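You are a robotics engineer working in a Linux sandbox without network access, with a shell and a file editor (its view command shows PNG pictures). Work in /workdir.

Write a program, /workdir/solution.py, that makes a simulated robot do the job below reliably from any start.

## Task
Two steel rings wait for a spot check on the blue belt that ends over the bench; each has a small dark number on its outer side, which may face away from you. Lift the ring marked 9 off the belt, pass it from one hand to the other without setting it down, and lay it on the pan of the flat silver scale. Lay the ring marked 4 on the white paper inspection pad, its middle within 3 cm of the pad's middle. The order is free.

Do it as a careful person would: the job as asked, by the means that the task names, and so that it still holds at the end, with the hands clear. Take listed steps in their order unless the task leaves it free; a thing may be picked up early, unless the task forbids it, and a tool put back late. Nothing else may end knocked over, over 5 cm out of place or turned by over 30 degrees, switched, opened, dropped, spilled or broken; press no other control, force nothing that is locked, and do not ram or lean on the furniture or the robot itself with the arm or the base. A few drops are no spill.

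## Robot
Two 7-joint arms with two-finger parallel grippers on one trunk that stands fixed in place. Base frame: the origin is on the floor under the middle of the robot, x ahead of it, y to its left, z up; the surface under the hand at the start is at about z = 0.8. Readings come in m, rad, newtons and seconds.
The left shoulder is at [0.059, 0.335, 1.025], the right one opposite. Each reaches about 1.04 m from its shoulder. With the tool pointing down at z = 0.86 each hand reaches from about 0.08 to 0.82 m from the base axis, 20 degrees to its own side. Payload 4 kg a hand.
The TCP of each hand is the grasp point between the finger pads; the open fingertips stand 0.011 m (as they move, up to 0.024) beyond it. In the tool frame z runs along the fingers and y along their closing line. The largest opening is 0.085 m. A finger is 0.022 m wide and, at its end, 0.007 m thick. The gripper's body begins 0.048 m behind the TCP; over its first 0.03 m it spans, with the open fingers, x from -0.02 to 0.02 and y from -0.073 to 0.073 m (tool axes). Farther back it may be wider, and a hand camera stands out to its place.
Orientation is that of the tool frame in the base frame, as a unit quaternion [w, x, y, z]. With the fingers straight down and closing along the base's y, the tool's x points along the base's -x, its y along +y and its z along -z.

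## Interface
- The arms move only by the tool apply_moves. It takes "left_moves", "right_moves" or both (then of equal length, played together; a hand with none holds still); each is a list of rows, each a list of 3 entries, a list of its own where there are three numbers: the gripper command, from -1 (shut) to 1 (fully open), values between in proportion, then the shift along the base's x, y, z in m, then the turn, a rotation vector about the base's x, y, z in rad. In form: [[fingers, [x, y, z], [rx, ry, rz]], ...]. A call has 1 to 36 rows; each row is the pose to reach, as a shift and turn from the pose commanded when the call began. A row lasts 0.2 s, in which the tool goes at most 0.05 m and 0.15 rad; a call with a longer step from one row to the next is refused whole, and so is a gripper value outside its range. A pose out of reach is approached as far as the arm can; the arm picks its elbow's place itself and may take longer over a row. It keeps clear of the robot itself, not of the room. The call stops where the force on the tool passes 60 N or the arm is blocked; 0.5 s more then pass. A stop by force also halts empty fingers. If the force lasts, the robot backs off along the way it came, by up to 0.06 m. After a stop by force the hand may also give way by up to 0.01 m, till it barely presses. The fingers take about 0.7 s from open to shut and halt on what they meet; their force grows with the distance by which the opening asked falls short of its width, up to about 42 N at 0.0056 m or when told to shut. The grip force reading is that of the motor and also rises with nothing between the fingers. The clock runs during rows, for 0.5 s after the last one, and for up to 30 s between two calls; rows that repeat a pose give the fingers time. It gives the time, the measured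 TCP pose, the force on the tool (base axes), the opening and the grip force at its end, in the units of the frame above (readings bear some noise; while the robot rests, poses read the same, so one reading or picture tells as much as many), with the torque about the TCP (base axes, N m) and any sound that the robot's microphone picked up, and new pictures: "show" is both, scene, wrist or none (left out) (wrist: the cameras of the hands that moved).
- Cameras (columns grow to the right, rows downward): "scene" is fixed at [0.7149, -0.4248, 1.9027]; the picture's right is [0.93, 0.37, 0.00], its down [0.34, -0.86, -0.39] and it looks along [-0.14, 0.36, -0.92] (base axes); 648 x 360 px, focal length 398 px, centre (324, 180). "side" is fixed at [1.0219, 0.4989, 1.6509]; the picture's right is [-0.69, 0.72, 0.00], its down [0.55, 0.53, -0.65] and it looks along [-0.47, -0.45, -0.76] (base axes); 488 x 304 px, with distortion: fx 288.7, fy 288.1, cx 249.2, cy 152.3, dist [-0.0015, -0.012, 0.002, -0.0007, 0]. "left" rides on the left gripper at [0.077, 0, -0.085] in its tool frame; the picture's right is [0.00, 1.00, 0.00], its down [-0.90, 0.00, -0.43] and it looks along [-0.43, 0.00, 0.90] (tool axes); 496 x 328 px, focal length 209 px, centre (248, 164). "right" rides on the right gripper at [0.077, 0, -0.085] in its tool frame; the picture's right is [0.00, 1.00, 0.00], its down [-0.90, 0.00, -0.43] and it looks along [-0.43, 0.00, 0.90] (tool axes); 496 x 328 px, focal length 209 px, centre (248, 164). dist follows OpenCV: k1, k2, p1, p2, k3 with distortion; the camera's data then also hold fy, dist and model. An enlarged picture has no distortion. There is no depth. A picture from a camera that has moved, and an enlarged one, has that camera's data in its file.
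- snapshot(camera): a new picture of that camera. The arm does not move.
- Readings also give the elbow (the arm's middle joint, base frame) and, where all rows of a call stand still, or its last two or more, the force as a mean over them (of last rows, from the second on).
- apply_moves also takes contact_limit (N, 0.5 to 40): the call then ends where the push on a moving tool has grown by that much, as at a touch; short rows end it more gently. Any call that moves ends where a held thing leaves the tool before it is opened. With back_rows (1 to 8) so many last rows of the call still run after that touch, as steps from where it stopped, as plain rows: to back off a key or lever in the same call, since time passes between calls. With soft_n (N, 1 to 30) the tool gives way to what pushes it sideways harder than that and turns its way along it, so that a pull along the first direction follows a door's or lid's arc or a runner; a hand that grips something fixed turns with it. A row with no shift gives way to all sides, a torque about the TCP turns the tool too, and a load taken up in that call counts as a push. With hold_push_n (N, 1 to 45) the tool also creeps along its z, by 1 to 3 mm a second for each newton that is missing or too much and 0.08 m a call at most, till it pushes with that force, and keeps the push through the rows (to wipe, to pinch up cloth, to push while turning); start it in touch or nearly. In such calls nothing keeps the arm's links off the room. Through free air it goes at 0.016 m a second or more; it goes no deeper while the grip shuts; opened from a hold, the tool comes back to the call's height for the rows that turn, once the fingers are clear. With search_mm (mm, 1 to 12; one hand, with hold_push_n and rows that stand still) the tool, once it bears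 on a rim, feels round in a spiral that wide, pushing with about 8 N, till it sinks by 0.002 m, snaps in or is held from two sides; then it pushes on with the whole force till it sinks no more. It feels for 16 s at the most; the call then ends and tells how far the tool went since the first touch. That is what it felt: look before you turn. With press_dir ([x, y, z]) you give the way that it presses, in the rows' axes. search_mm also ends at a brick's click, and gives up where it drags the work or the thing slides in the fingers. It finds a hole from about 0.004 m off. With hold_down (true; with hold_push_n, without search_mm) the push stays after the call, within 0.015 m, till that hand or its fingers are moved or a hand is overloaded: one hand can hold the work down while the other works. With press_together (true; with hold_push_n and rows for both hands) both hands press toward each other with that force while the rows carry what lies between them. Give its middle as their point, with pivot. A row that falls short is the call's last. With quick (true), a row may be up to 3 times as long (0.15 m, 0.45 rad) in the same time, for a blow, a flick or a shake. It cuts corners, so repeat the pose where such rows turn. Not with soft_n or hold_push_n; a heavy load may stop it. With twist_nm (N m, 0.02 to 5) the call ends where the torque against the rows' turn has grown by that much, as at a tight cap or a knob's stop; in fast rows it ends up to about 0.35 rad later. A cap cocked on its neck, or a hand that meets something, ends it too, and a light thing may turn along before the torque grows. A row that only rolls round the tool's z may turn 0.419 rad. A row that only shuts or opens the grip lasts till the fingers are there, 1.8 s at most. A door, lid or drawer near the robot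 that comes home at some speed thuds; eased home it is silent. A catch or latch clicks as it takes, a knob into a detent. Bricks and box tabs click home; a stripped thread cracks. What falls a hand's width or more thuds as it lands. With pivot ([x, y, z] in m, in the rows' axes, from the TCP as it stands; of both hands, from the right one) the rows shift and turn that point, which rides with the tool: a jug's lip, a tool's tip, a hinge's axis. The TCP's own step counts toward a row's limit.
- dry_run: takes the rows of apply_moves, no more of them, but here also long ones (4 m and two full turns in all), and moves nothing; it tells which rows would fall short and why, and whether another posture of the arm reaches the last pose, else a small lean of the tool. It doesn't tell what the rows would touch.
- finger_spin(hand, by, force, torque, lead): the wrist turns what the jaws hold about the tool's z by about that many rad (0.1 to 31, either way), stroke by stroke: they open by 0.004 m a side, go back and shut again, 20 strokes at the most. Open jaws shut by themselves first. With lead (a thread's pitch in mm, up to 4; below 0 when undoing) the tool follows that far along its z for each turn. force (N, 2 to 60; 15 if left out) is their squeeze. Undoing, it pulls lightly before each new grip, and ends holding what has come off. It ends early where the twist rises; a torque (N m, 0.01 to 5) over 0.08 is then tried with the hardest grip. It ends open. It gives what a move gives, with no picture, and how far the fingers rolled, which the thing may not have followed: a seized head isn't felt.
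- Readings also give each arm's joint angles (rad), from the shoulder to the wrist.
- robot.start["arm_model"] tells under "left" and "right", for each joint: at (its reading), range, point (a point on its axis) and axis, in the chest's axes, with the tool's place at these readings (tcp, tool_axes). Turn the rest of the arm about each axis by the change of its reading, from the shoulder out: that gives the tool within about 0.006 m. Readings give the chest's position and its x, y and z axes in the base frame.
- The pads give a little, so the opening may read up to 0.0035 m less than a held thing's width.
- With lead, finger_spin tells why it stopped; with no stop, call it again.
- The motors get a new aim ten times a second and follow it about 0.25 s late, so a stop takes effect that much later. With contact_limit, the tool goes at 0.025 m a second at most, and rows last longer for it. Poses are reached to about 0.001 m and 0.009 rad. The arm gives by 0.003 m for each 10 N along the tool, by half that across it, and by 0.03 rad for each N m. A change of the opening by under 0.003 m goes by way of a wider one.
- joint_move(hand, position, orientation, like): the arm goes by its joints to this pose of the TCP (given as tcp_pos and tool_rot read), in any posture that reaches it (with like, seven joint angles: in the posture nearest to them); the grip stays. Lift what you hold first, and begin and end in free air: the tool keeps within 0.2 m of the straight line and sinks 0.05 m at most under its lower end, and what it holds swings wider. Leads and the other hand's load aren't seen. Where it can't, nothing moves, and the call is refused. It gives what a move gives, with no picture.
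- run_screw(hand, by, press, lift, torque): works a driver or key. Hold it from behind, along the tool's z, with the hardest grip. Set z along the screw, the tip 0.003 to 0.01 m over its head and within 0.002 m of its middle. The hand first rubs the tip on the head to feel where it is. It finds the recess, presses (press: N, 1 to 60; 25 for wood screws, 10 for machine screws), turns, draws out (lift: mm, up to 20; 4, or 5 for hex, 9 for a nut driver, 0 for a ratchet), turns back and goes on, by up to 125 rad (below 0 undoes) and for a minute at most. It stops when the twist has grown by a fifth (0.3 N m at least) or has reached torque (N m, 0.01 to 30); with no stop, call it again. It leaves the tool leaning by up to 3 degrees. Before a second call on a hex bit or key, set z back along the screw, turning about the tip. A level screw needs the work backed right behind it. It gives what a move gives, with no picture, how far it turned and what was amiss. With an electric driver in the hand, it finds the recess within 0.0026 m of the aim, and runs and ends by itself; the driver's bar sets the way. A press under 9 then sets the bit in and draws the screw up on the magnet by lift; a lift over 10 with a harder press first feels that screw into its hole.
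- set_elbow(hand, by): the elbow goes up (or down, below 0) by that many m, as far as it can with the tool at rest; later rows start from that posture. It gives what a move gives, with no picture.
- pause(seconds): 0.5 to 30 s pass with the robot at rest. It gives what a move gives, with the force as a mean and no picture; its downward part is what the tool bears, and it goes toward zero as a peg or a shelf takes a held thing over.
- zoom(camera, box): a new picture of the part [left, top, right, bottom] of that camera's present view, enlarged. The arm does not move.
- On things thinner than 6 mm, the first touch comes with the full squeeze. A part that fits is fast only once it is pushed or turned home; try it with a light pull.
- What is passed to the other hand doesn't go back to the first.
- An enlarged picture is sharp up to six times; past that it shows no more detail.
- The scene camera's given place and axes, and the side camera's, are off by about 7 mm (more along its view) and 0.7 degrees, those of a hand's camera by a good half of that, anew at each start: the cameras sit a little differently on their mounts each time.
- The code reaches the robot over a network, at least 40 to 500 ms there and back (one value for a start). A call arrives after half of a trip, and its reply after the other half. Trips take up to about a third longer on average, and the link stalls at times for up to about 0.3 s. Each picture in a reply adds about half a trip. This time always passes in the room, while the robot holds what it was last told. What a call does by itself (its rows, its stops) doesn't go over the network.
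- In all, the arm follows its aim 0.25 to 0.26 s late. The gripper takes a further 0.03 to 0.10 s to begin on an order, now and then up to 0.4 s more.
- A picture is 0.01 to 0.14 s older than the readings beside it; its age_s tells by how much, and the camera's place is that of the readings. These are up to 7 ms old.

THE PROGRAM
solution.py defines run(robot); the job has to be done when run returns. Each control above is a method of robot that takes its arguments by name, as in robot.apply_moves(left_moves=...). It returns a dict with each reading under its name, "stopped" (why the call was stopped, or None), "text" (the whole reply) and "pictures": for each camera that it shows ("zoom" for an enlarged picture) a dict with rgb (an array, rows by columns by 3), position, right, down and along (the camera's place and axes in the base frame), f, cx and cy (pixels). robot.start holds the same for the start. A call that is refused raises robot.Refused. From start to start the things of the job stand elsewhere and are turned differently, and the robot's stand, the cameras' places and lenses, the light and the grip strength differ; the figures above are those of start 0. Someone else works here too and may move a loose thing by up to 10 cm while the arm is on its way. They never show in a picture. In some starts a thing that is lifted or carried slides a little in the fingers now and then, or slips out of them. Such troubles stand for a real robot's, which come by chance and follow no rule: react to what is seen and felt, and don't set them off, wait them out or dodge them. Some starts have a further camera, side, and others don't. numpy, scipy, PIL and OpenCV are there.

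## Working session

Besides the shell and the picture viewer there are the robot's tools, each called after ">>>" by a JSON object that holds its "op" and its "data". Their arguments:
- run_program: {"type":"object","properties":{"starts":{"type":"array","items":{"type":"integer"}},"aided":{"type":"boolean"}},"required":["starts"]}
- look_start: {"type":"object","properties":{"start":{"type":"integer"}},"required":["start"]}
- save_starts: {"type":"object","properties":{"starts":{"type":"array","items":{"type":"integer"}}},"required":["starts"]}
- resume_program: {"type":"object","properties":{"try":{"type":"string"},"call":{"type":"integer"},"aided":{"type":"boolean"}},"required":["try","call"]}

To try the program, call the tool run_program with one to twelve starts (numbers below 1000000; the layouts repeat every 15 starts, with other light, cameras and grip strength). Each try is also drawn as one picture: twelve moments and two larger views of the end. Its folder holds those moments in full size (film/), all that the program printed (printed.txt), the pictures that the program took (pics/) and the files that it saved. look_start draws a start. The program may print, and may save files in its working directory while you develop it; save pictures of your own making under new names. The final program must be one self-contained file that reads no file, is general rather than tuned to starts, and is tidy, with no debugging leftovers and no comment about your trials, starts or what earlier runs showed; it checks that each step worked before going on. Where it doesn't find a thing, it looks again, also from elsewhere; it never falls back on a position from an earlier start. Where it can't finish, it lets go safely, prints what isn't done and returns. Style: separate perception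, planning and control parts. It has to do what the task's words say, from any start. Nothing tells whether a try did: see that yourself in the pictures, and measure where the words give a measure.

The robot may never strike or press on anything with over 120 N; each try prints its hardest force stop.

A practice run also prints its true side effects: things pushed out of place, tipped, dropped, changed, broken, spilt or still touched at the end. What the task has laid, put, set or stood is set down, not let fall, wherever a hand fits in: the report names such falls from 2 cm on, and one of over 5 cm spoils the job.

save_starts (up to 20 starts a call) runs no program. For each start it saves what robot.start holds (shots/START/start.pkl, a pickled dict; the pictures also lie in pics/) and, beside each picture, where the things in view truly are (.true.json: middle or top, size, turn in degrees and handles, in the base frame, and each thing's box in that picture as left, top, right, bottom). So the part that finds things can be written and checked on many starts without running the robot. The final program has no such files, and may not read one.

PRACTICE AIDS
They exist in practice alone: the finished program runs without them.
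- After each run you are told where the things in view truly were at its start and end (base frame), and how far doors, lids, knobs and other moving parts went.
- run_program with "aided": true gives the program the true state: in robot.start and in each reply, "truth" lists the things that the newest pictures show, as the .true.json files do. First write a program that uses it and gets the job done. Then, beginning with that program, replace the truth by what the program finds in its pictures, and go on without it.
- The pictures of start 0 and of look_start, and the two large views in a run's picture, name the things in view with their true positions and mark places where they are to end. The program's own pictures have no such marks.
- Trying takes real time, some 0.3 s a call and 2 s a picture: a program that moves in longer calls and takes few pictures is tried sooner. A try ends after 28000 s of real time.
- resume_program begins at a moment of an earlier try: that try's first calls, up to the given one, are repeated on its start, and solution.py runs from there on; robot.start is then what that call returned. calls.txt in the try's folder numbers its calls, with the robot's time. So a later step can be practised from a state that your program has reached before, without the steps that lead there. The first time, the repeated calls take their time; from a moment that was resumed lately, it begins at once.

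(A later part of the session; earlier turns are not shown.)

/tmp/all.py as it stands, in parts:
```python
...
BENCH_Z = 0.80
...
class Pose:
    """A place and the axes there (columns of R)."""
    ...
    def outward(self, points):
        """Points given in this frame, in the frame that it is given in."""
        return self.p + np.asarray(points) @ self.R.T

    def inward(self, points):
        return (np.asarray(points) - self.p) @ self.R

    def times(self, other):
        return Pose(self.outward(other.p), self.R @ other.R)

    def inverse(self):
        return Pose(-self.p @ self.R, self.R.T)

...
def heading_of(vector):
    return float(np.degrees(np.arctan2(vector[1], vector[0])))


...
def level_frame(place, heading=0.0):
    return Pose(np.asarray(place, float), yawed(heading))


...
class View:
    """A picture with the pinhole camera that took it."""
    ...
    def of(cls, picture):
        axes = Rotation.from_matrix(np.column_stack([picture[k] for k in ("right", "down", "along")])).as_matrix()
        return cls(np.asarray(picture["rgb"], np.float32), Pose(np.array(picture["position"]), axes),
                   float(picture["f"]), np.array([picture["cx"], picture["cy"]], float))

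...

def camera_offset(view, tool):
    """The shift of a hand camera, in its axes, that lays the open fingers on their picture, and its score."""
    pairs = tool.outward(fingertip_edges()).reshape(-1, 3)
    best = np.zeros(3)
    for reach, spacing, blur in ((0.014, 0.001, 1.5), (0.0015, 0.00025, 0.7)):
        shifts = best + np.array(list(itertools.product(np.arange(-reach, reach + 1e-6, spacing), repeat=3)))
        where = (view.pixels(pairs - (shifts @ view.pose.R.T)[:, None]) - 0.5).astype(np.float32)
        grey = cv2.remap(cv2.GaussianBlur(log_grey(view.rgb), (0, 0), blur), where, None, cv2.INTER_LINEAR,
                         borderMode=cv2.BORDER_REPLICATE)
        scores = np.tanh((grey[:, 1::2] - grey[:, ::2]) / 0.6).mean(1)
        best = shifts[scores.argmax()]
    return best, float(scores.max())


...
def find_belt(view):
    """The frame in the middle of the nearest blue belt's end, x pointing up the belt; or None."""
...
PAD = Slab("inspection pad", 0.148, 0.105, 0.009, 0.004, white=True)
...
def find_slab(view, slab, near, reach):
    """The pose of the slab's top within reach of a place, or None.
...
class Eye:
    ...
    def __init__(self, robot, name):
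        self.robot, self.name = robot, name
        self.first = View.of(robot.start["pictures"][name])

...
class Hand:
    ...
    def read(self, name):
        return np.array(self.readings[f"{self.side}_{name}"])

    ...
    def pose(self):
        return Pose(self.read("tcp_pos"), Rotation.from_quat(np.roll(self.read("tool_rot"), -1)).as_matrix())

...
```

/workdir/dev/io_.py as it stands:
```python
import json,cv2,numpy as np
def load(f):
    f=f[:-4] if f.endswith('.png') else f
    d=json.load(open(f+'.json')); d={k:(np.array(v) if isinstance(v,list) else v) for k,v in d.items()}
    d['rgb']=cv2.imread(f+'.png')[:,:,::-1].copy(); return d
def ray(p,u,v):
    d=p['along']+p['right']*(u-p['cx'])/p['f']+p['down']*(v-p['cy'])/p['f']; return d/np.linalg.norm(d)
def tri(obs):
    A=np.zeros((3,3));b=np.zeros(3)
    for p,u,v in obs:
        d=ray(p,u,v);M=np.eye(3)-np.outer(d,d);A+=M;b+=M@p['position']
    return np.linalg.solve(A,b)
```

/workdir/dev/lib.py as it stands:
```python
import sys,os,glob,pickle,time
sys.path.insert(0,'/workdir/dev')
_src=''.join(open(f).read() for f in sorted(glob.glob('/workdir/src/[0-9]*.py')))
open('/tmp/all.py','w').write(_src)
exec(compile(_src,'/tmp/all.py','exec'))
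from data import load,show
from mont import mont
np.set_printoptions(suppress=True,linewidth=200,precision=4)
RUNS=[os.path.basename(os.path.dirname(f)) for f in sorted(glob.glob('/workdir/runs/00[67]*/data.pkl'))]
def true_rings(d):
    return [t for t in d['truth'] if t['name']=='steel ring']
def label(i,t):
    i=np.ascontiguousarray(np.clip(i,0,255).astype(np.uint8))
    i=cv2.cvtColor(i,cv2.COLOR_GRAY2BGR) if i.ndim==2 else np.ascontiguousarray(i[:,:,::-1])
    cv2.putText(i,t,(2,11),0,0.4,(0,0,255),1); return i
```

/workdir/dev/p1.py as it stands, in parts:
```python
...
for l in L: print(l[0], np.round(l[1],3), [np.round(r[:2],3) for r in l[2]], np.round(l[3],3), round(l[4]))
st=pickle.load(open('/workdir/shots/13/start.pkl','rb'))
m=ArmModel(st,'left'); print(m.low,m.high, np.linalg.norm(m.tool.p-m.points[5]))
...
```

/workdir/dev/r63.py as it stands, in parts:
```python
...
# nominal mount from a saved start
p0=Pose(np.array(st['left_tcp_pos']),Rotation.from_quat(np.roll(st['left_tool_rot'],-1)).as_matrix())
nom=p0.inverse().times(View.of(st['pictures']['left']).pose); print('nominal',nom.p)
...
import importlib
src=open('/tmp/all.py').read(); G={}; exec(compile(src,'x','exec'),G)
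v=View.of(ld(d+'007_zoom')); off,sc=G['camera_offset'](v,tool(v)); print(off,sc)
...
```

>>> {"op": "run_program", "data": {"starts": [64,65,66,67,68,69,70,71,72,73,74,75]}}

```text
start 64: the program ran to its end; ended at 154 s after 92 calls; force stops 0; side effects: none; picture: runs/021_start64/film.png
truly, at the start (base frame, m): steel ring middle [0.959, 0.276, 0.893], turned 24.0 degrees; bench scale pan top [0.408, -0.32, 0.818], turned -90.0 degrees; steel ring middle [0.574, 0.306, 0.893], turned -135.0 degrees; inspection pad middle [0.454, 0.034, 0.804], turned 167.0 degrees; height gauge lever middle [0.648, -0.193, 0.938], turned to -0.0 degrees (shut 0.0, open 60.0); bench scale middle [0.39, -0.32, 0.809], turned -90.0 degrees; gauge platen middle [0.65, -0.15, 0.838], slid to -0.0 (shut 0.0, open 0.055); height gauge middle [0.67, -0.15, 0.905], turned -90.0 degrees; bench scale tare button middle [0.304, -0.375, 0.819], slid to -0.0 (shut 0.0, open 0.002)
truly, at the end (base frame, m): steel ring middle [0.41, -0.319, 0.831], turned -35.0 degrees; bench scale pan top [0.408, -0.32, 0.818], turned -90.0 degrees; steel ring middle [0.455, 0.037, 0.822], turned 165.0 degrees; inspection pad middle [0.454, 0.034, 0.804], turned 167.0 degrees; bench scale middle [0.39, -0.32, 0.809], turned -90.0 degrees; bench scale tare button middle [0.304, -0.375, 0.819], slid to -0.0 (shut 0.0, open 0.002); height gauge lever middle [0.648, -0.193, 0.938], turned to -0.0 degrees (shut 0.0, open 60.0); rubber stamp middle [0.67, -0.295, 0.839], turned -90.0 degrees; nail brush middle [0.7, -0.41, 0.817], turned -88.0 degrees; air valve middle [0.592, -0.65, 0.86], turned to 0.0 degrees (shut 0.0, open 90.0); gauge platen middle [0.65, -0.15, 0.838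], slid to -0.0 (shut 0.0, open 0.055); height gauge middle [0.67, -0.15, 0.905], turned -90.0 degrees; sponge middle [0.675, -0.535, 0.816]
truly, parts that move: height gauge lever turns from 0 (shut) to 60 (open) degrees: -0 at the start, -0 to -0 on the way, -0 at the end; gauge platen slides from 0 (shut) to 55 (open) mm: -0 at the start, -0 to -0 on the way, -0 at the end; bench scale tare button slides from 0 (shut) to 2 (open) mm: -0 at the start, -0 to -0 on the way, -0 at the end; air valve turns from 0 (shut) to 90 (open) degrees: 0 at the start, 0 to 0 on the way, 0 at the end; mastering button slides from 0 (shut) to 4 (open) mm: -0 at the start, -0 to -0 on the way, -0 at the end; height gauge zero button slides from 0 (shut) to 4 (open) mm: -0 at the start, -0 to -0 on the way, -0 at the end; tool drawer slides from 0 (shut) to 360 (open) mm: 0 at the start, 0 to 0 on the way, 0 at the end; ramp roller turns from 0 (shut) to 360 (open) degrees: 0 at the start, 0 to 0 on the way, 0 at the end
Ring 9 was passed from hand to hand and laid on the scale.
Ring 4 was laid on the inspection pad.

start 65: the program ran to its end; ended at 196 s after 94 calls; force stops 0; side effects: none; picture: runs/021_start65/film.png
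truly, at the start (base frame, m): steel ring middle [0.927, 0.31, 0.893], turned -47.0 degrees; bench scale pan top [0.408, -0.32, 0.818], turned -90.0 degrees; steel ring middle [0.813, 0.263, 0.893], turned -92.0 degrees; inspection pad middle [0.379, -0.035, 0.804], turned -178.0 degrees; height gauge lever middle [0.648, -0.193, 0.938], turned to -0.0 degrees (shut 0.0, open 60.0); bench scale middle [0.39, -0.32, 0.809], turned -90.0 degrees; gauge platen middle [0.65, -0.15, 0.838], slid to -0.0 (shut 0.0, open 0.055); height gauge middle [0.67, -0.15, 0.905], turned -90.0 degrees; bench scale tare button middle [0.304, -0.375, 0.819], slid to -0.0 (shut 0.0, open 0.002); rubber stamp middle [0.67, -0.295, 0.839], turned -90.0 degrees; height gauge zero button middle [0.735, -0.105, 0.839], slid to -0.0 (shut 0.0, open 0.004); gauge start button middle [0.775, -0.295, 0.864], slid to -0.0 (shut 0.0, open 0.004)
truly, at the end (base frame, m): steel ring middle [0.411, -0.323, 0.831], turned -107.0 degrees; bench scale pan top [0.408, -0.32, 0.818], turned -90.0 degrees; steel ring middle [0.376, -0.035, 0.822], turned -172.0 degrees; inspection pad middle [0.379, -0.035, 0.804], turned -178.0 degrees; bench scale middle [0.39, -0.32, 0.809], turned -90.0 degrees; bench scale tare button middle [0.304, -0.375, 0.819], slid to -0.0 (shut 0.0, open 0.002); height gauge lever middle [0.648, -0.193, 0.938], turned to -0.0 degrees (shut 0.0, open 60.0); rubber stamp middle [0.67, -0.295, 0.839], turned -90.0 degrees; nail brush middle [0.7, -0.41, 0.817], turned -88.0 degrees; air valve middle [0.592, -0.65, 0.86], turned to 0.0 degrees (shut 0.0, open 90.0); gauge platen middle [0.65, -0.15, 0.838], slid to -0.0 (shut 0.0, open 0.055); height gauge middle [0.67, -0.15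, 0.905], turned -90.0 degrees; sponge middle [0.675, -0.535, 0.816]
truly, parts that move: height gauge lever turns from 0 (shut) to 60 (open) degrees: -0 at the start, -0 to -0 on the way, -0 at the end; gauge platen slides from 0 (shut) to 55 (open) mm: -0 at the start, -0 to -0 on the way, -0 at the end; bench scale tare button slides from 0 (shut) to 2 (open) mm: -0 at the start, -0 to -0 on the way, -0 at the end; height gauge zero button slides from 0 (shut) to 4 (open) mm: -0 at the start, -0 to -0 on the way, -0 at the end; gauge start button slides from 0 (shut) to 4 (open) mm: -0 at the start, -0 to -0 on the way, -0 at the end; air valve turns from 0 (shut) to 90 (open) degrees: 0 at the start, 0 to 0 on the way, 0 at the end; mastering button slides from 0 (shut) to 4 (open) mm: -0 at the start, -0 to -0 on the way, -0 at the end; ramp roller turns from 0 (shut) to 360 (open) degrees: 0 at the start, 0 to 0 on the way, 0 at the end
Ring 9 was passed from hand to hand and laid on the scale.
Ring 4 was laid on the inspection pad.

start 66: the program ran to its end; ended at 263 s after 164 calls; force stops 0; side effects: none; picture: runs/021_start66/film.png
truly, at the start (base frame, m): steel ring middle [0.939, 0.355, 0.893], turned -171.0 degrees; bench scale pan top [0.458, -0.27, 0.818], turned -90.0 degrees; steel ring middle [0.721, 0.336, 0.893], turned -70.0 degrees; inspection pad middle [0.508, 0.033, 0.804], turned -18.0 degrees; height gauge lever middle [0.698, -0.143, 0.938], turned to -0.0 degrees (shut 0.0, open 60.0); bench scale middle [0.44, -0.27, 0.809], turned -90.0 degrees; gauge platen middle [0.7, -0.1, 0.838], slid to -0.0 (shut 0.0, open 0.055); height gauge middle [0.72, -0.1, 0.905], turned -90.0 degrees; bench scale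 tare button middle [0.354, -0.325, 0.819], slid to -0.0 (shut 0.0, open 0.002); rubber stamp middle [0.72, -0.245, 0.839], turned -90.0 degrees; height gauge zero button middle [0.785, -0.055, 0.839], slid to -0.0 (shut 0.0, open 0.004)
truly, at the end (base frame, m): steel ring middle [0.46, -0.272, 0.831], turned 123.0 degrees; bench scale pan top [0.458, -0.27, 0.818], turned -90.0 degrees; steel ring middle [0.508, 0.032, 0.822], turned -145.0 degrees; inspection pad middle [0.508, 0.033, 0.804], turned -18.0 degrees; bench scale tare button middle [0.354, -0.325, 0.819], slid to -0.0 (shut 0.0, open 0.002); bench scale middle [0.44, -0.27, 0.809], turned -90.0 degrees; height gauge lever middle [0.698, -0.143, 0.938], turned to -0.0 degrees (shut 0.0, open 60.0); air valve middle [0.642, -0.6, 0.86], turned to 0.0 degrees (shut 0.0, open 90.0)
truly, parts that move: height gauge lever turns from 0 (shut) to 60 (open) degrees: -0 at the start, -0 to -0 on the way, -0 at the end; gauge platen slides from 0 (shut) to 55 (open) mm: -0 at the start, -0 to -0 on the way, -0 at the end; bench scale tare button slides from 0 (shut) to 2 (open) mm: -0 at the start, -0 to -0 on the way, -0 at the end; height gauge zero button slides from 0 (shut) to 4 (open) mm: -0 at the start, -0 to -0 on the way, -0 at the end; air valve turns from 0 (shut) to 90 (open) degrees: 0 at the start, 0 to 0 on the way, 0 at the end; ramp roller turns from 0 (shut) to 360 (open) degrees: 0 at the start, 0 to 0 on the way, 0 at the end; ramp roller turns from 0 (shut) to 360 (open) degrees: 0 at the start, 0 to 0 on the way, 0 at the end; ramp roller turns from 0 (shut) to 360 (open) degrees: 0 at the start, 0 to 0 on the way, 0 at the end
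Ring 4: the ring slipped out of the left hand.
Ring 9: the ring slipped out of the left hand.
Ring 9: the ring slipped out of the left hand.
Ring 9: the ring slipped out of the left hand.
Ring 9: the ring slipped out of the left hand.
Ring 9 was passed from hand to hand and laid on the scale.
Ring 4 was laid on the inspection pad.

start 67: the program ran to its end; ended at 155 s after 96 calls; force stops 0; side effects: none; picture: runs/021_start67/film.png
truly, at the start (base frame, m): steel ring middle [0.89, 0.327, 0.893], turned -27.0 degrees; bench scale pan top [0.408, -0.27, 0.818], turned -90.0 degrees; steel ring middle [0.614, 0.358, 0.893], turned 1.0 degrees; inspection pad middle [0.468, 0.114, 0.804], turned -147.0 degrees; height gauge lever middle [0.648, -0.143, 0.938], turned to -0.0 degrees (shut 0.0, open 60.0); gauge platen middle [0.65, -0.1, 0.838], slid to -0.0 (shut 0.0, open 0.055); height gauge middle [0.67, -0.1, 0.905], turned -90.0 degrees; bench scale middle [0.39, -0.27, 0.809], turned -90.0 degrees; rubber stamp middle [0.67, -0.245, 0.839], turned -90.0 degrees; height gauge zero button middle [0.735, -0.055, 0.839], slid to -0.0 (shut 0.0, open 0.004); bench scale tare button middle [0.304, -0.325, 0.819], slid to -0.0 (shut 0.0, open 0.002); gauge start button middle [0.775, -0.245, 0.864], slid to -0.0 (shut 0.0, open 0.004)
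truly, at the end (base frame, m): steel ring middle [0.409, -0.274, 0.831], turned -83.0 degrees; bench scale pan top [0.408, -0.27, 0.818], turned -90.0 degrees; steel ring middle [0.467, 0.116, 0.822], turned -75.0 degrees; inspection pad middle [0.468, 0.114, 0.804], turned -147.0 degrees; bench scale tare button middle [0.304, -0.325, 0.819], slid to -0.0 (shut 0.0, open 0.002); bench scale middle [0.39, -0.27, 0.809], turned -90.0 degrees; height gauge lever middle [0.648, -0.143, 0.938], turned to -0.0 degrees (shut 0.0, open 60.0); air valve middle [0.592, -0.6, 0.86], turned to 0.0 degrees (shut 0.0, open 90.0); rubber stamp middle [0.67, -0.245, 0.839], turned -90.0 degrees; nail brush middle [0.7, -0.36, 0.817], turned -88.0 degrees; sponge middle [0.675, -0.485, 0.816]; belt speed dial middle [0.775, -0.415, 0.87], turned to 60.0 degrees (shut 0.0, open 120.0); reset button middle [0.775, -0.355, 0.864], slid to -0.0 (shut 0.0, open 0.004)
truly, parts that move: height gauge lever turns from 0 (shut) to 60 (open) degrees: -0 at the start, -0 to -0 on the way, -0 at the end; gauge platen slides from 0 (shut) to 55 (open) mm: -0 at the start, -0 to -0 on the way, -0 at the end; height gauge zero button slides from 0 (shut) to 4 (open) mm: -0 at the start, -0 to -0 on the way, -0 at the end; bench scale tare button slides from 0 (shut) to 2 (open) mm: -0 at the start, -0 to -0 on the way, -0 at the end; gauge start button slides from 0 (shut) to 4 (open) mm: -0 at the start, -0 to -0 on the way, -0 at the end; air valve turns from 0 (shut) to 90 (open) degrees: 0 at the start, 0 to 0 on the way, 0 at the end; belt speed dial turns from 0 (shut) to 120 (open) degrees: 60 at the start, 60 to 60 on the way, 60 at the end; reset button slides from 0 (shut) to 4 (open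) mm: -0 at the start, -0 to -0 on the way, -0 at the end
Ring 9 was passed from hand to hand and laid on the scale.
Ring 4 was laid on the inspection pad.

start 68: the program ran to its end; ended at 182 s after 102 calls; force stops 0; side effects: none; picture: runs/021_start68/film.png
truly, at the start (base frame, m): steel ring middle [0.872, 0.298, 0.893], turned 113.0 degrees; bench scale pan top [0.458, -0.32, 0.818], turned -90.0 degrees; steel ring middle [0.721, 0.265, 0.893], turned 2.0 degrees; inspection pad middle [0.426, 0.101, 0.804], turned 85.0 degrees; height gauge lever middle [0.698, -0.193, 0.938], turned to -0.0 degrees (shut 0.0, open 60.0); bench scale middle [0.44, -0.32, 0.809], turned -90.0 degrees; gauge platen middle [0.7, -0.15, 0.838], slid to -0.0 (shut 0.0, open 0.055); height gauge middle [0.72, -0.15, 0.905], turned -90.0 degrees; bench scale tare button middle [0.354, -0.375, 0.819], slid to -0.0 (shut 0.0, open 0.002); rubber stamp middle [0.72, -0.295, 0.839], turned -90.0 degrees; height gauge zero button middle [0.785, -0.105, 0.839], slid to -0.0 (shut 0.0, open 0.004)
truly, at the end (base frame, m): steel ring middle [0.46, -0.32, 0.831], turned 54.0 degrees; bench scale pan top [0.458, -0.32, 0.818], turned -90.0 degrees; steel ring middle [0.426, 0.1, 0.822], turned -85.0 degrees; inspection pad middle [0.426, 0.101, 0.804], turned 85.0 degrees; bench scale tare button middle [0.354, -0.375, 0.819], slid to -0.0 (shut 0.0, open 0.002); bench scale middle [0.44, -0.32, 0.809], turned -90.0 degrees; height gauge lever middle [0.698, -0.193, 0.938], turned to -0.0 degrees (shut 0.0, open 60.0); rubber stamp middle [0.72, -0.295, 0.839], turned -90.0 degrees
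truly, parts that move: height gauge lever turns from 0 (shut) to 60 (open) degrees: -0 at the start, -0 to -0 on the way, -0 at the end; gauge platen slides from 0 (shut) to 55 (open) mm: -0 at the start, -0 to -0 on the way, -0 at the end; bench scale tare button slides from 0 (shut) to 2 (open) mm: -0 at the start, -0 to -0 on the way, -0 at the end; height gauge zero button slides from 0 (shut) to 4 (open) mm: -0 at the start, -0 to -0 on the way, -0 at the end; ramp roller turns from 0 (shut) to 360 (open) degrees: 0 at the start, 0 to 0 on the way, 0 at the end; ramp roller turns from 0 (shut) to 360 (open) degrees: 0 at the start, 0 to 0 on the way, 0 at the end; ramp roller turns from 0 (shut) to 360 (open) degrees: 0 at the start, 0 to 0 on the way, 0 at the end; ramp roller turns from 0 (shut) to 360 (open) degrees: 0 at the start, 0 to 0 on the way, 0 at the end
Ring 9 was passed from hand to hand and laid on the scale.
Ring 4 was laid on the inspection pad.

start 69: the program ran to its end; ended at 196 s after 119 calls; force stops 0; side effects: none; picture: runs/021_start69/film.png
truly, at the start (base frame, m): steel ring middle [1.018, 0.356, 0.893], turned -127.0 degrees; bench scale pan top [0.408, -0.27, 0.818], turned -90.0 degrees; steel ring middle [0.846, 0.338, 0.893], turned -99.0 degrees; inspection pad middle [0.366, -0.018, 0.804], turned 34.0 degrees; height gauge lever middle [0.648, -0.143, 0.938], turned to -0.0 degrees (shut 0.0, open 60.0); bench scale middle [0.39, -0.27, 0.809], turned -90.0 degrees; bench scale tare button middle [0.304, -0.325, 0.819], slid to -0.0 (shut 0.0, open 0.002); gauge platen middle [0.65, -0.1, 0.838], slid to -0.0 (shut 0.0, open 0.055); height gauge middle [0.67, -0.1, 0.905], turned -90.0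 degrees
truly, at the end (base frame, m): steel ring middle [0.409, -0.282, 0.831], turned 176.0 degrees; bench scale pan top [0.408, -0.27, 0.818], turned -90.0 degrees; steel ring middle [0.367, -0.018, 0.822], turned -171.0 degrees; inspection pad middle [0.366, -0.018, 0.804], turned 34.0 degrees; bench scale tare button middle [0.304, -0.325, 0.819], slid to -0.0 (shut 0.0, open 0.002); bench scale middle [0.39, -0.27, 0.809], turned -90.0 degrees; height gauge lever middle [0.648, -0.143, 0.938], turned to -0.0 degrees (shut 0.0, open 60.0); air valve middle [0.592, -0.6, 0.86], turned to 0.0 degrees (shut 0.0, open 90.0); rubber stamp middle [0.67, -0.245, 0.839], turned -90.0 degrees; nail brush middle [0.7, -0.36, 0.817], turned -88.0 degrees; sponge middle [0.675, -0.485, 0.816]; belt speed dial middle [0.775, -0.415, 0.87], turned to 60.0 degrees (shut 0.0, open 120.0); reset button middle [0.775, -0.355, 0.864], slid to -0.0 (shut 0.0, open 0.004)
truly, parts that move: height gauge lever turns from 0 (shut) to 60 (open) degrees: -0 at the start, -0 to -0 on the way, -0 at the end; bench scale tare button slides from 0 (shut) to 2 (open) mm: -0 at the start, -0 to -0 on the way, -0 at the end; gauge platen slides from 0 (shut) to 55 (open) mm: -0 at the start, -0 to -0 on the way, -0 at the end; air valve turns from 0 (shut) to 90 (open) degrees: 0 at the start, 0 to 0 on the way, 0 at the end; belt speed dial turns from 0 (shut) to 120 (open) degrees: 60 at the start, 60 to 60 on the way, 60 at the end; reset button slides from 0 (shut) to 4 (open) mm: -0 at the start, -0 to -0 on the way, -0 at the end; ramp roller turns from 0 (shut) to 360 (open) degrees: 0 at the start, 0 to 0 on the way, 0 at the end; ramp roller turns from 0 (shut) to 360 (open) degrees: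 0 at the start, 0 to 0 on the way, 0 at the end
Ring 4: the ring slipped out of the left hand.
Ring 4: the ring slipped out of the left hand.
Ring 9 was passed from hand to hand and laid on the scale.
Ring 4 was laid on the inspection pad.

start 70: the program ran to its end; ended at 269 s after 144 calls; force stops 0; side effects: none; picture: runs/021_start70/film.png
truly, at the start (base frame, m): steel ring middle [0.815, 0.298, 0.893], turned 152.0 degrees; bench scale pan top [0.408, -0.32, 0.818], turned -90.0 degrees; steel ring middle [0.655, 0.291, 0.893], turned -43.0 degrees; inspection pad middle [0.506, 0.045, 0.804], turned 25.0 degrees; height gauge lever middle [0.648, -0.193, 0.938], turned to -0.0 degrees (shut 0.0, open 60.0); gauge platen middle [0.65, -0.15, 0.838], slid to -0.0 (shut 0.0, open 0.055); height gauge middle [0.67, -0.15, 0.905], turned -90.0 degrees; bench scale middle [0.39, -0.32, 0.809], turned -90.0 degrees; height gauge zero button middle [0.735, -0.105, 0.839], slid to -0.0 (shut 0.0, open 0.004); rubber stamp middle [0.67, -0.295, 0.839], turned -90.0 degrees; bench scale tare button middle [0.304, -0.375, 0.819], slid to -0.0 (shut 0.0, open 0.002)
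truly, at the end (base frame, m): steel ring middle [0.408, -0.322, 0.831], turned 96.0 degrees; bench scale pan top [0.408, -0.32, 0.818], turned -90.0 degrees; steel ring middle [0.507, 0.046, 0.822], turned -126.0 degrees; inspection pad middle [0.506, 0.045, 0.804], turned 25.0 degrees; bench scale middle [0.39, -0.32, 0.809], turned -90.0 degrees; bench scale tare button middle [0.304, -0.375, 0.819], slid to -0.0 (shut 0.0, open 0.002); height gauge lever middle [0.648, -0.193, 0.938], turned to -0.0 degrees (shut 0.0, open 60.0); rubber stamp middle [0.67, -0.295, 0.839], turned -90.0 degrees; nail brush middle [0.7, -0.41, 0.817], turned -88.0 degrees; air valve middle [0.592, -0.65, 0.86], turned to 0.0 degrees (shut 0.0, open 90.0); gauge platen middle [0.65, -0.15, 0.838], slid to -0.0 (shut 0.0, open 0.055); height gauge middle [0.67, -0.15, 0.905], turned -90.0 degrees; sponge middle [0.675, -0.535, 0.816]; mastering button middle [0.775, -0.35, 0.864], slid to -0.0 (shut 0.0, open 0.004)
truly, parts that move: height gauge lever turns from 0 (shut) to 60 (open) degrees: -0 at the start, -0 to -0 on the way, -0 at the end; gauge platen slides from 0 (shut) to 55 (open) mm: -0 at the start, -0 to -0 on the way, -0 at the end; height gauge zero button slides from 0 (shut) to 4 (open) mm: -0 at the start, -0 to -0 on the way, -0 at the end; bench scale tare button slides from 0 (shut) to 2 (open) mm: -0 at the start, -0 to -0 on the way, -0 at the end; air valve turns from 0 (shut) to 90 (open) degrees: 0 at the start, 0 to 0 on the way, 0 at the end; mastering button slides from 0 (shut) to 4 (open) mm: -0 at the start, -0 to -0 on the way, -0 at the end; demagnetiser pulse button slides from 0 (shut) to 4 (open) mm: -0 at the start, -0 to -0 on the way, -0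 at the end; demagnetiser switch turns from 0 (shut) to 60 (open) degrees: 0 at the start, 0 to 0 on the way, 0 at the end
Ring 4: the ring slipped out of the left hand.
Ring 9: the ring slipped out of the right hand.
Ring 9: the ring slipped out of the right hand.
Ring 9 was passed from hand to hand and laid on the scale.
Ring 4 was laid on the inspection pad.

start 71: the program ran to its end; ended at 152 s after 94 calls; force stops 0; side effects: none; picture: runs/021_start71/film.png
truly, at the start (base frame, m): steel ring middle [0.828, 0.277, 0.893], turned -116.0 degrees; bench scale pan top [0.408, -0.32, 0.818], turned -90.0 degrees; steel ring middle [0.557, 0.291, 0.893], turned -155.0 degrees; inspection pad middle [0.495, -0.063, 0.804], turned -78.0 degrees; height gauge lever middle [0.648, -0.193, 0.938], turned to -0.0 degrees (shut 0.0, open 60.0); bench scale middle [0.39, -0.32, 0.809], turned -90.0 degrees; bench scale tare button middle [0.304, -0.375, 0.819], slid to -0.0 (shut 0.0, open 0.002)
truly, at the end (base frame, m): steel ring middle [0.41, -0.321, 0.831], turned -176.0 degrees; bench scale pan top [0.408, -0.32, 0.818], turned -90.0 degrees; steel ring middle [0.494, -0.06, 0.822], turned 125.0 degrees; inspection pad middle [0.495, -0.063, 0.804], turned -78.0 degrees; bench scale middle [0.39, -0.32, 0.809], turned -90.0 degrees; bench scale tare button middle [0.304, -0.375, 0.819], slid to -0.0 (shut 0.0, open 0.002); height gauge lever middle [0.648, -0.193, 0.938], turned to -0.0 degrees (shut 0.0, open 60.0); rubber stamp middle [0.67, -0.295, 0.839], turned -90.0 degrees; nail brush middle [0.7, -0.41, 0.817], turned -88.0 degrees; air valve middle [0.592, -0.65, 0.86], turned to 0.0 degrees (shut 0.0, open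 90.0); gauge platen middle [0.65, -0.15, 0.838], slid to -0.0 (shut 0.0, open 0.055); height gauge middle [0.67, -0.15, 0.905], turned -90.0 degrees; sponge middle [0.675, -0.535, 0.816]; mastering button middle [0.775, -0.35, 0.864], slid to -0.0 (shut 0.0, open 0.004); reset button middle [0.775, -0.405, 0.864], slid to -0.0 (shut 0.0, open 0.004)
truly, parts that move: height gauge lever turns from 0 (shut) to 60 (open) degrees: -0 at the start, -0 to -0 on the way, -0 at the end; bench scale tare button slides from 0 (shut) to 2 (open) mm: -0 at the start, -0 to -0 on the way, -0 at the end; air valve turns from 0 (shut) to 90 (open) degrees: 0 at the start, 0 to 0 on the way, 0 at the end; gauge platen slides from 0 (shut) to 55 (open) mm: -0 at the start, -0 to -0 on the way, -0 at the end; height gauge zero button slides from 0 (shut) to 4 (open) mm: -0 at the start, -0 to -0 on the way, -0 at the end; gauge start button slides from 0 (shut) to 4 (open) mm: -0 at the start, -0 to -0 on the way, -0 at the end; tool drawer slides from 0 (shut) to 360 (open) mm: 0 at the start, 0 to 0 on the way, 0 at the end; mastering button slides from 0 (shut) to 4 (open) mm: -0 at the start, -0 to -0 on the way, -0 at the end
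Ring 9 was passed from hand to hand and laid on the scale.
Ring 4 was laid on the inspection pad.

start 72: the program ran to its end; ended at 264 s after 141 calls; force stops 0; side effects: none; picture: runs/021_start72/film.png
truly, at the start (base frame, m): steel ring middle [0.985, 0.273, 0.893], turned -158.0 degrees; bench scale pan top [0.408, -0.32, 0.818], turned -90.0 degrees; steel ring middle [0.702, 0.315, 0.893], turned -105.0 degrees; inspection pad middle [0.5, -0.087, 0.804], turned 106.0 degrees; height gauge lever middle [0.648, -0.193, 0.938], turned to -0.0 degrees (shut 0.0, open 60.0); bench scale middle [0.39, -0.32, 0.809], turned -90.0 degrees; bench scale tare button middle [0.304, -0.375, 0.819], slid to -0.0 (shut 0.0, open 0.002); gauge platen middle [0.65, -0.15, 0.838], slid to -0.0 (shut 0.0, open 0.055)
truly, at the end (base frame, m): steel ring middle [0.408, -0.318, 0.831], turned 135.0 degrees; bench scale pan top [0.408, -0.32, 0.818], turned -90.0 degrees; steel ring middle [0.501, -0.087, 0.822], turned 158.0 degrees; inspection pad middle [0.5, -0.087, 0.804], turned 106.0 degrees; bench scale middle [0.39, -0.32, 0.809], turned -90.0 degrees; bench scale tare button middle [0.304, -0.375, 0.819], slid to -0.0 (shut 0.0, open 0.002); height gauge lever middle [0.648, -0.193, 0.938], turned to -0.0 degrees (shut 0.0, open 60.0); rubber stamp middle [0.67, -0.295, 0.839], turned -90.0 degrees; nail brush middle [0.7, -0.41, 0.817], turned -88.0 degrees; gauge platen middle [0.65, -0.15, 0.838], slid to -0.0 (shut 0.0, open 0.055); height gauge middle [0.67, -0.15, 0.905], turned -90.0 degrees; sponge middle [0.675, -0.535, 0.816]
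truly, parts that move: height gauge lever turns from 0 (shut) to 60 (open) degrees: -0 at the start, -0 to -0 on the way, -0 at the end; bench scale tare button slides from 0 (shut) to 2 (open) mm: -0 at the start, -0 to -0 on the way, -0 at the end; gauge platen slides from 0 (shut) to 55 (open) mm: -0 at the start, -0 to -0 on the way, -0 at the end; air valve turns from 0 (shut) to 90 (open) degrees: 0 at the start, 0 to 0 on the way, 0 at the end; ramp roller turns from 0 (shut) to 360 (open) degrees: 0 at the start, 0 to 0 on the way, 0 at the end; ramp roller turns from 0 (shut) to 360 (open) degrees: 0 at the start, 0 to 0 on the way, 0 at the end; ramp roller turns from 0 (shut) to 360 (open) degrees: 0 at the start, 0 to 0 on the way, 0 at the end; ramp roller turns from 0 (shut) to 360 (open) degrees: 0 at the start, 0 to 0 on the way, 0 at the end
Ring 4: the ring slipped out of the left hand.
Ring 9: the ring slipped out of the left hand.
Ring 9: the ring slipped out of the left hand.
Ring 9 was passed from hand to hand and laid on the scale.
Ring 4 was laid on the inspection pad.

start 73: the program ran to its end; ended at 469 s after 237 calls; force stops 0; side effects: none; picture: runs/021_start73/film.png
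truly, at the start (base frame, m): steel ring middle [0.951, 0.326, 0.893], turned -77.0 degrees; bench scale pan top [0.408, -0.27, 0.818], turned -90.0 degrees; steel ring middle [0.763, 0.334, 0.893], turned -162.0 degrees; inspection pad middle [0.452, 0.226, 0.804], turned -107.0 degrees; height gauge lever middle [0.648, -0.143, 0.938], turned to -0.0 degrees (shut 0.0, open 60.0); gauge platen middle [0.65, -0.1, 0.838], slid to -0.0 (shut 0.0, open 0.055); height gauge middle [0.67, -0.1, 0.905], turned -90.0 degrees; bench scale middle [0.39, -0.27, 0.809], turned -90.0 degrees; height gauge zero button middle [0.735, -0.055, 0.839], slid to -0.0 (shut 0.0, open 0.004); rubber stamp middle [0.67, -0.245, 0.839], turned -90.0 degrees; bench scale tare button middle [0.304, -0.325, 0.819], slid to -0.0 (shut 0.0, open 0.002); gauge start button middle [0.775, -0.245, 0.864], slid to -0.0 (shut 0.0, open 0.004)
truly, at the end (base frame, m): steel ring middle [0.408, -0.27, 0.831], turned -130.0 degrees; bench scale pan top [0.408, -0.27, 0.818], turned -90.0 degrees; steel ring middle [0.409, 0.08, 0.813], turned 118.0 degrees; inspection pad middle [0.452, 0.226, 0.804], turned -107.0 degrees; bench scale tare button middle [0.304, -0.325, 0.819], slid to -0.0 (shut 0.0, open 0.002); bench scale middle [0.39, -0.27, 0.809], turned -90.0 degrees; height gauge lever middle [0.648, -0.143, 0.938], turned to -0.0 degrees (shut 0.0, open 60.0); air valve middle [0.592, -0.6, 0.86], turned to 0.0 degrees (shut 0.0, open 90.0); rubber stamp middle [0.67, -0.245, 0.839], turned -90.0 degrees; nail brush middle [0.7, -0.36, 0.817], turned -88.0 degrees; sponge middle [0.675, -0.485, 0.816]; belt speed dial middle [0.775, -0.415, 0.87], turned to 60.0 degrees (shut 0.0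, open 120.0); reset button middle [0.775, -0.355, 0.864], slid to -0.0 (shut 0.0, open 0.004)
truly, parts that move: height gauge lever turns from 0 (shut) to 60 (open) degrees: -0 at the start, -0 to -0 on the way, -0 at the end; gauge platen slides from 0 (shut) to 55 (open) mm: -0 at the start, -0 to -0 on the way, -0 at the end; height gauge zero button slides from 0 (shut) to 4 (open) mm: -0 at the start, -0 to -0 on the way, -0 at the end; bench scale tare button slides from 0 (shut) to 2 (open) mm: -0 at the start, -0 to -0 on the way, -0 at the end; gauge start button slides from 0 (shut) to 4 (open) mm: -0 at the start, -0 to -0 on the way, -0 at the end; air valve turns from 0 (shut) to 90 (open) degrees: 0 at the start, 0 to 0 on the way, 0 at the end; belt speed dial turns from 0 (shut) to 120 (open) degrees: 60 at the start, 60 to 60 on the way, 60 at the end; reset button slides from 0 (shut) to 4 (open) mm: -0 at the start, -0 to -0 on the way, -0 at the end
Ring 4: the hand had no room at the inspection pad with this grip.
Ring 4: the hand had no room at the inspection pad with this grip.
Ring 4: the hand had no room at the inspection pad with this grip.
Ring 4: the hand had no room at the inspection pad with this grip.
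Ring 4: the hand had no room at the inspection pad with this grip.
Ring 4: the hand had no room at the inspection pad with this grip.
Ring 4: the hand had no room at the inspection pad with this grip.
Ring 4: the hand had no room at the inspection pad with this grip.
Ring 4: the hand had no room at the inspection pad with this grip.
Ring 4: the hand had no room at the inspection pad with this grip.
Ring 9 was passed from hand to hand and laid on the scale.
Not done: ring 4 was not laid on the inspection pad.

start 74: the program ran to its end; ended at 161 s after 96 calls; force stops 0; side effects: none; picture: runs/021_start74/film.png
truly, at the start (base frame, m): steel ring middle [0.866, 0.252, 0.893], turned -118.0 degrees; bench scale pan top [0.408, -0.37, 0.818], turned -90.0 degrees; steel ring middle [0.566, 0.26, 0.893], turned -66.0 degrees; inspection pad middle [0.366, 0.033, 0.804], turned -127.0 degrees; height gauge lever middle [0.648, -0.243, 0.938], turned to -0.0 degrees (shut 0.0, open 60.0); bench scale middle [0.39, -0.37, 0.809], turned -90.0 degrees
truly, at the end (base frame, m): steel ring middle [0.415, -0.372, 0.831], turned 178.0 degrees; bench scale pan top [0.408, -0.37, 0.818], turned -90.0 degrees; steel ring middle [0.366, 0.033, 0.822], turned -116.0 degrees; inspection pad middle [0.366, 0.033, 0.804], turned -127.0 degrees; height gauge lever middle [0.648, -0.243, 0.938], turned to -0.0 degrees (shut 0.0, open 60.0); bench scale middle [0.39, -0.37, 0.809], turned -90.0 degrees; bench scale tare button middle [0.304, -0.425, 0.819], slid to -0.0 (shut 0.0, open 0.002); rubber stamp middle [0.67, -0.345, 0.839], turned -90.0 degrees; gauge platen middle [0.65, -0.2, 0.838], slid to -0.0 (shut 0.0, open 0.055); height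 gauge middle [0.67, -0.2, 0.905], turned -90.0 degrees; nail brush middle [0.7, -0.46, 0.817], turned -88.0 degrees; gauge start button middle [0.775, -0.345, 0.864], slid to -0.0 (shut 0.0, open 0.004); mastering button middle [0.775, -0.4, 0.864], slid to -0.0 (shut 0.0, open 0.004)
truly, parts that move: height gauge lever turns from 0 (shut) to 60 (open) degrees: -0 at the start, -0 to -0 on the way, -0 at the end; bench scale tare button slides from 0 (shut) to 2 (open) mm: -0 at the start, -0 to -0 on the way, -0 at the end; gauge platen slides from 0 (shut) to 55 (open) mm: -0 at the start, -0 to -0 on the way, -0 at the end; gauge start button slides from 0 (shut) to 4 (open) mm: -0 at the start, -0 to -0 on the way, -0 at the end; height gauge zero button slides from 0 (shut) to 4 (open) mm: -0 at the start, -0 to -0 on the way, -0 at the end; tool drawer slides from 0 (shut) to 360 (open) mm: 0 at the start, 0 to 0 on the way, 0 at the end; ramp roller turns from 0 (shut) to 360 (open) degrees: 0 at the start, 0 to 0 on the way, 0 at the end; ramp roller turns from 0 (shut) to 360 (open) degrees: 0 at the start, 0 to 0 on the way, 0 at the end
Ring 9 was passed from hand to hand and laid on the scale.
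Ring 4 was laid on the inspection pad.

start 75: the program ran to its end; ended at 219 s after 112 calls; force stops 0; side effects: none; picture: runs/021_start75/film.png
truly, at the start (base frame, m): steel ring middle [0.928, 0.261, 0.893], turned -81.0 degrees; bench scale pan top [0.458, -0.37, 0.818], turned -90.0 degrees; steel ring middle [0.781, 0.258, 0.893], turned 109.0 degrees; inspection pad middle [0.37, -0.036, 0.804], turned -39.0 degrees; height gauge lever middle [0.698, -0.243, 0.938], turned to -0.0 degrees (shut 0.0, open 60.0); bench scale middle [0.44, -0.37, 0.809], turned -90.0 degrees; gauge platen middle [0.7, -0.2, 0.838], slid to -0.0 (shut 0.0, open 0.055); height gauge middle [0.72, -0.2, 0.905], turned -90.0 degrees; bench scale tare button middle [0.354, -0.425, 0.819], slid to -0.0 (shut 0.0, open 0.002); height gauge zero button middle [0.785, -0.155, 0.839], slid to -0.0 (shut 0.0, open 0.004); rubber stamp middle [0.72, -0.345, 0.839], turned -90.0 degrees
truly, at the end (base frame, m): steel ring middle [0.457, -0.375, 0.831], turned -148.0 degrees; bench scale pan top [0.458, -0.37, 0.818], turned -90.0 degrees; steel ring middle [0.37, -0.036, 0.822], turned 35.0 degrees; inspection pad middle [0.37, -0.036, 0.804], turned -39.0 degrees; bench scale middle [0.44, -0.37, 0.809], turned -90.0 degrees; bench scale tare button middle [0.354, -0.425, 0.819], slid to -0.0 (shut 0.0, open 0.002); height gauge lever middle [0.698, -0.243, 0.938], turned to -0.0 degrees (shut 0.0, open 60.0); rubber stamp middle [0.72, -0.345, 0.839], turned -90.0 degrees; gauge platen middle [0.7, -0.2, 0.838], slid to -0.0 (shut 0.0, open 0.055)
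truly, parts that move: height gauge lever turns from 0 (shut) to 60 (open) degrees: -0 at the start, -0 to -0 on the way, -0 at the end; gauge platen slides from 0 (shut) to 55 (open) mm: -0 at the start, -0 to -0 on the way, -0 at the end; bench scale tare button slides from 0 (shut) to 2 (open) mm: -0 at the start, -0 to -0 on the way, -0 at the end; height gauge zero button slides from 0 (shut) to 4 (open) mm: -0 at the start, -0 to -0 on the way, -0 at the end; ramp roller turns from 0 (shut) to 360 (open) degrees: 0 at the start, 0 to 0 on the way, 0 at the end; ramp roller turns from 0 (shut) to 360 (open) degrees: 0 at the start, 0 to 0 on the way, 0 at the end; ramp roller turns from 0 (shut) to 360 (open) degrees: 0 at the start, 0 to 0 on the way, 0 at the end; ramp roller turns from 0 (shut) to 360 (open) degrees: 0 at the start, 0 to 0 on the way, 0 at the end
Ring 9: the ring slipped out of the left hand.
Ring 9 was passed from hand to hand and laid on the scale.
Ring 4 was laid on the inspection pad.
```

```bash
cd /workdir; ls runs/021_start73/pics | grep png | head -32 | tr '\n' ' '; cd dev && cat > r73.py <<'E'
from mock import *
from io_ import load as ld
import glob
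d='/workdir/runs/021_start73/pics/'
st=pickle.load(open('/workdir/shots/13/start.pkl','rb'))
p0=Pose(np.array(st['left_tcp_pos']),Rotation.from_quat(np.roll(st['left_tool_rot'],-1)).as_matrix())
nom=p0.inverse().times(View.of(st['pictures']['left']).pose)
def tool(v): return v.pose.times(nom.inverse())
src=open('/tmp/all.py').read(); G={}; exec(compile(src,'x','exec'),G)
F=sorted(os.path.basename(f)[:-4] for f in glob.glob(d+'*.png'))
z=[f for f in F if 'zoom' in f][1]
v=View.of(ld(d+z)); off,sc=G['camera_offset'](v,tool(v)); print(z,off,sc)
def view(n):
    v=View.of(ld(d+n)); t=tool(v); return replace(v,pose=Pose(v.pose.outward(off),v.pose.R)),t
l=[f for f in F if 'left' in f][1]
belt=find_belt(view(l)[0]); print('belt',belt.p,heading_of(belt.R[:,0]))
for f in F:
    if ('scene' in f or 'side' in f):
        top=find_slab(View.of(ld(d+f)),PAD,level_frame([belt.p[0]-0.08,-0.05,BENCH_Z]),(0.22,0.5))
        print(f,top and (top.p,heading_of(top.R[:,0]),belt.inward(top.p)))
E
python3 r73.py
```

```text
000_left.png 000_right.png 000_scene.png 000_side.png 004_zoom.png 007_zoom.png 009_left.png 012_left.png 013_zoom.png 014_zoom.png 015_scene.png 016_scene.png 017_zoom.png 018_zoom.png 019_zoom.png 020_zoom.png 021_zoom.png 022_zoom.png 027_zoom.png 035_zoom.png 037_zoom.png 049_zoom.png 059_zoom.png 071_zoom.png 081_zoom.png 093_zoom.png 100_zoom.png 111_zoom.png 119_zoom.png 130_zoom.png 139_zoom.png 149_zoom.png 007_zoom [ 0.0012 -0.003  -0.0005] 0.6232748031616211
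belt [0.52   0.3435 0.88  ] 0.0
000_scene (array([0.467 , 0.2395, 0.809 ]), 73.0, array([-0.053, -0.104, -0.071]))
000_side None
015_scene (array([0.467 , 0.2395, 0.809 ]), 73.0, array([-0.053, -0.104, -0.071]))
016_scene (array([0.467 , 0.2395, 0.809 ]), 73.0, array([-0.053, -0.104, -0.071]))
```

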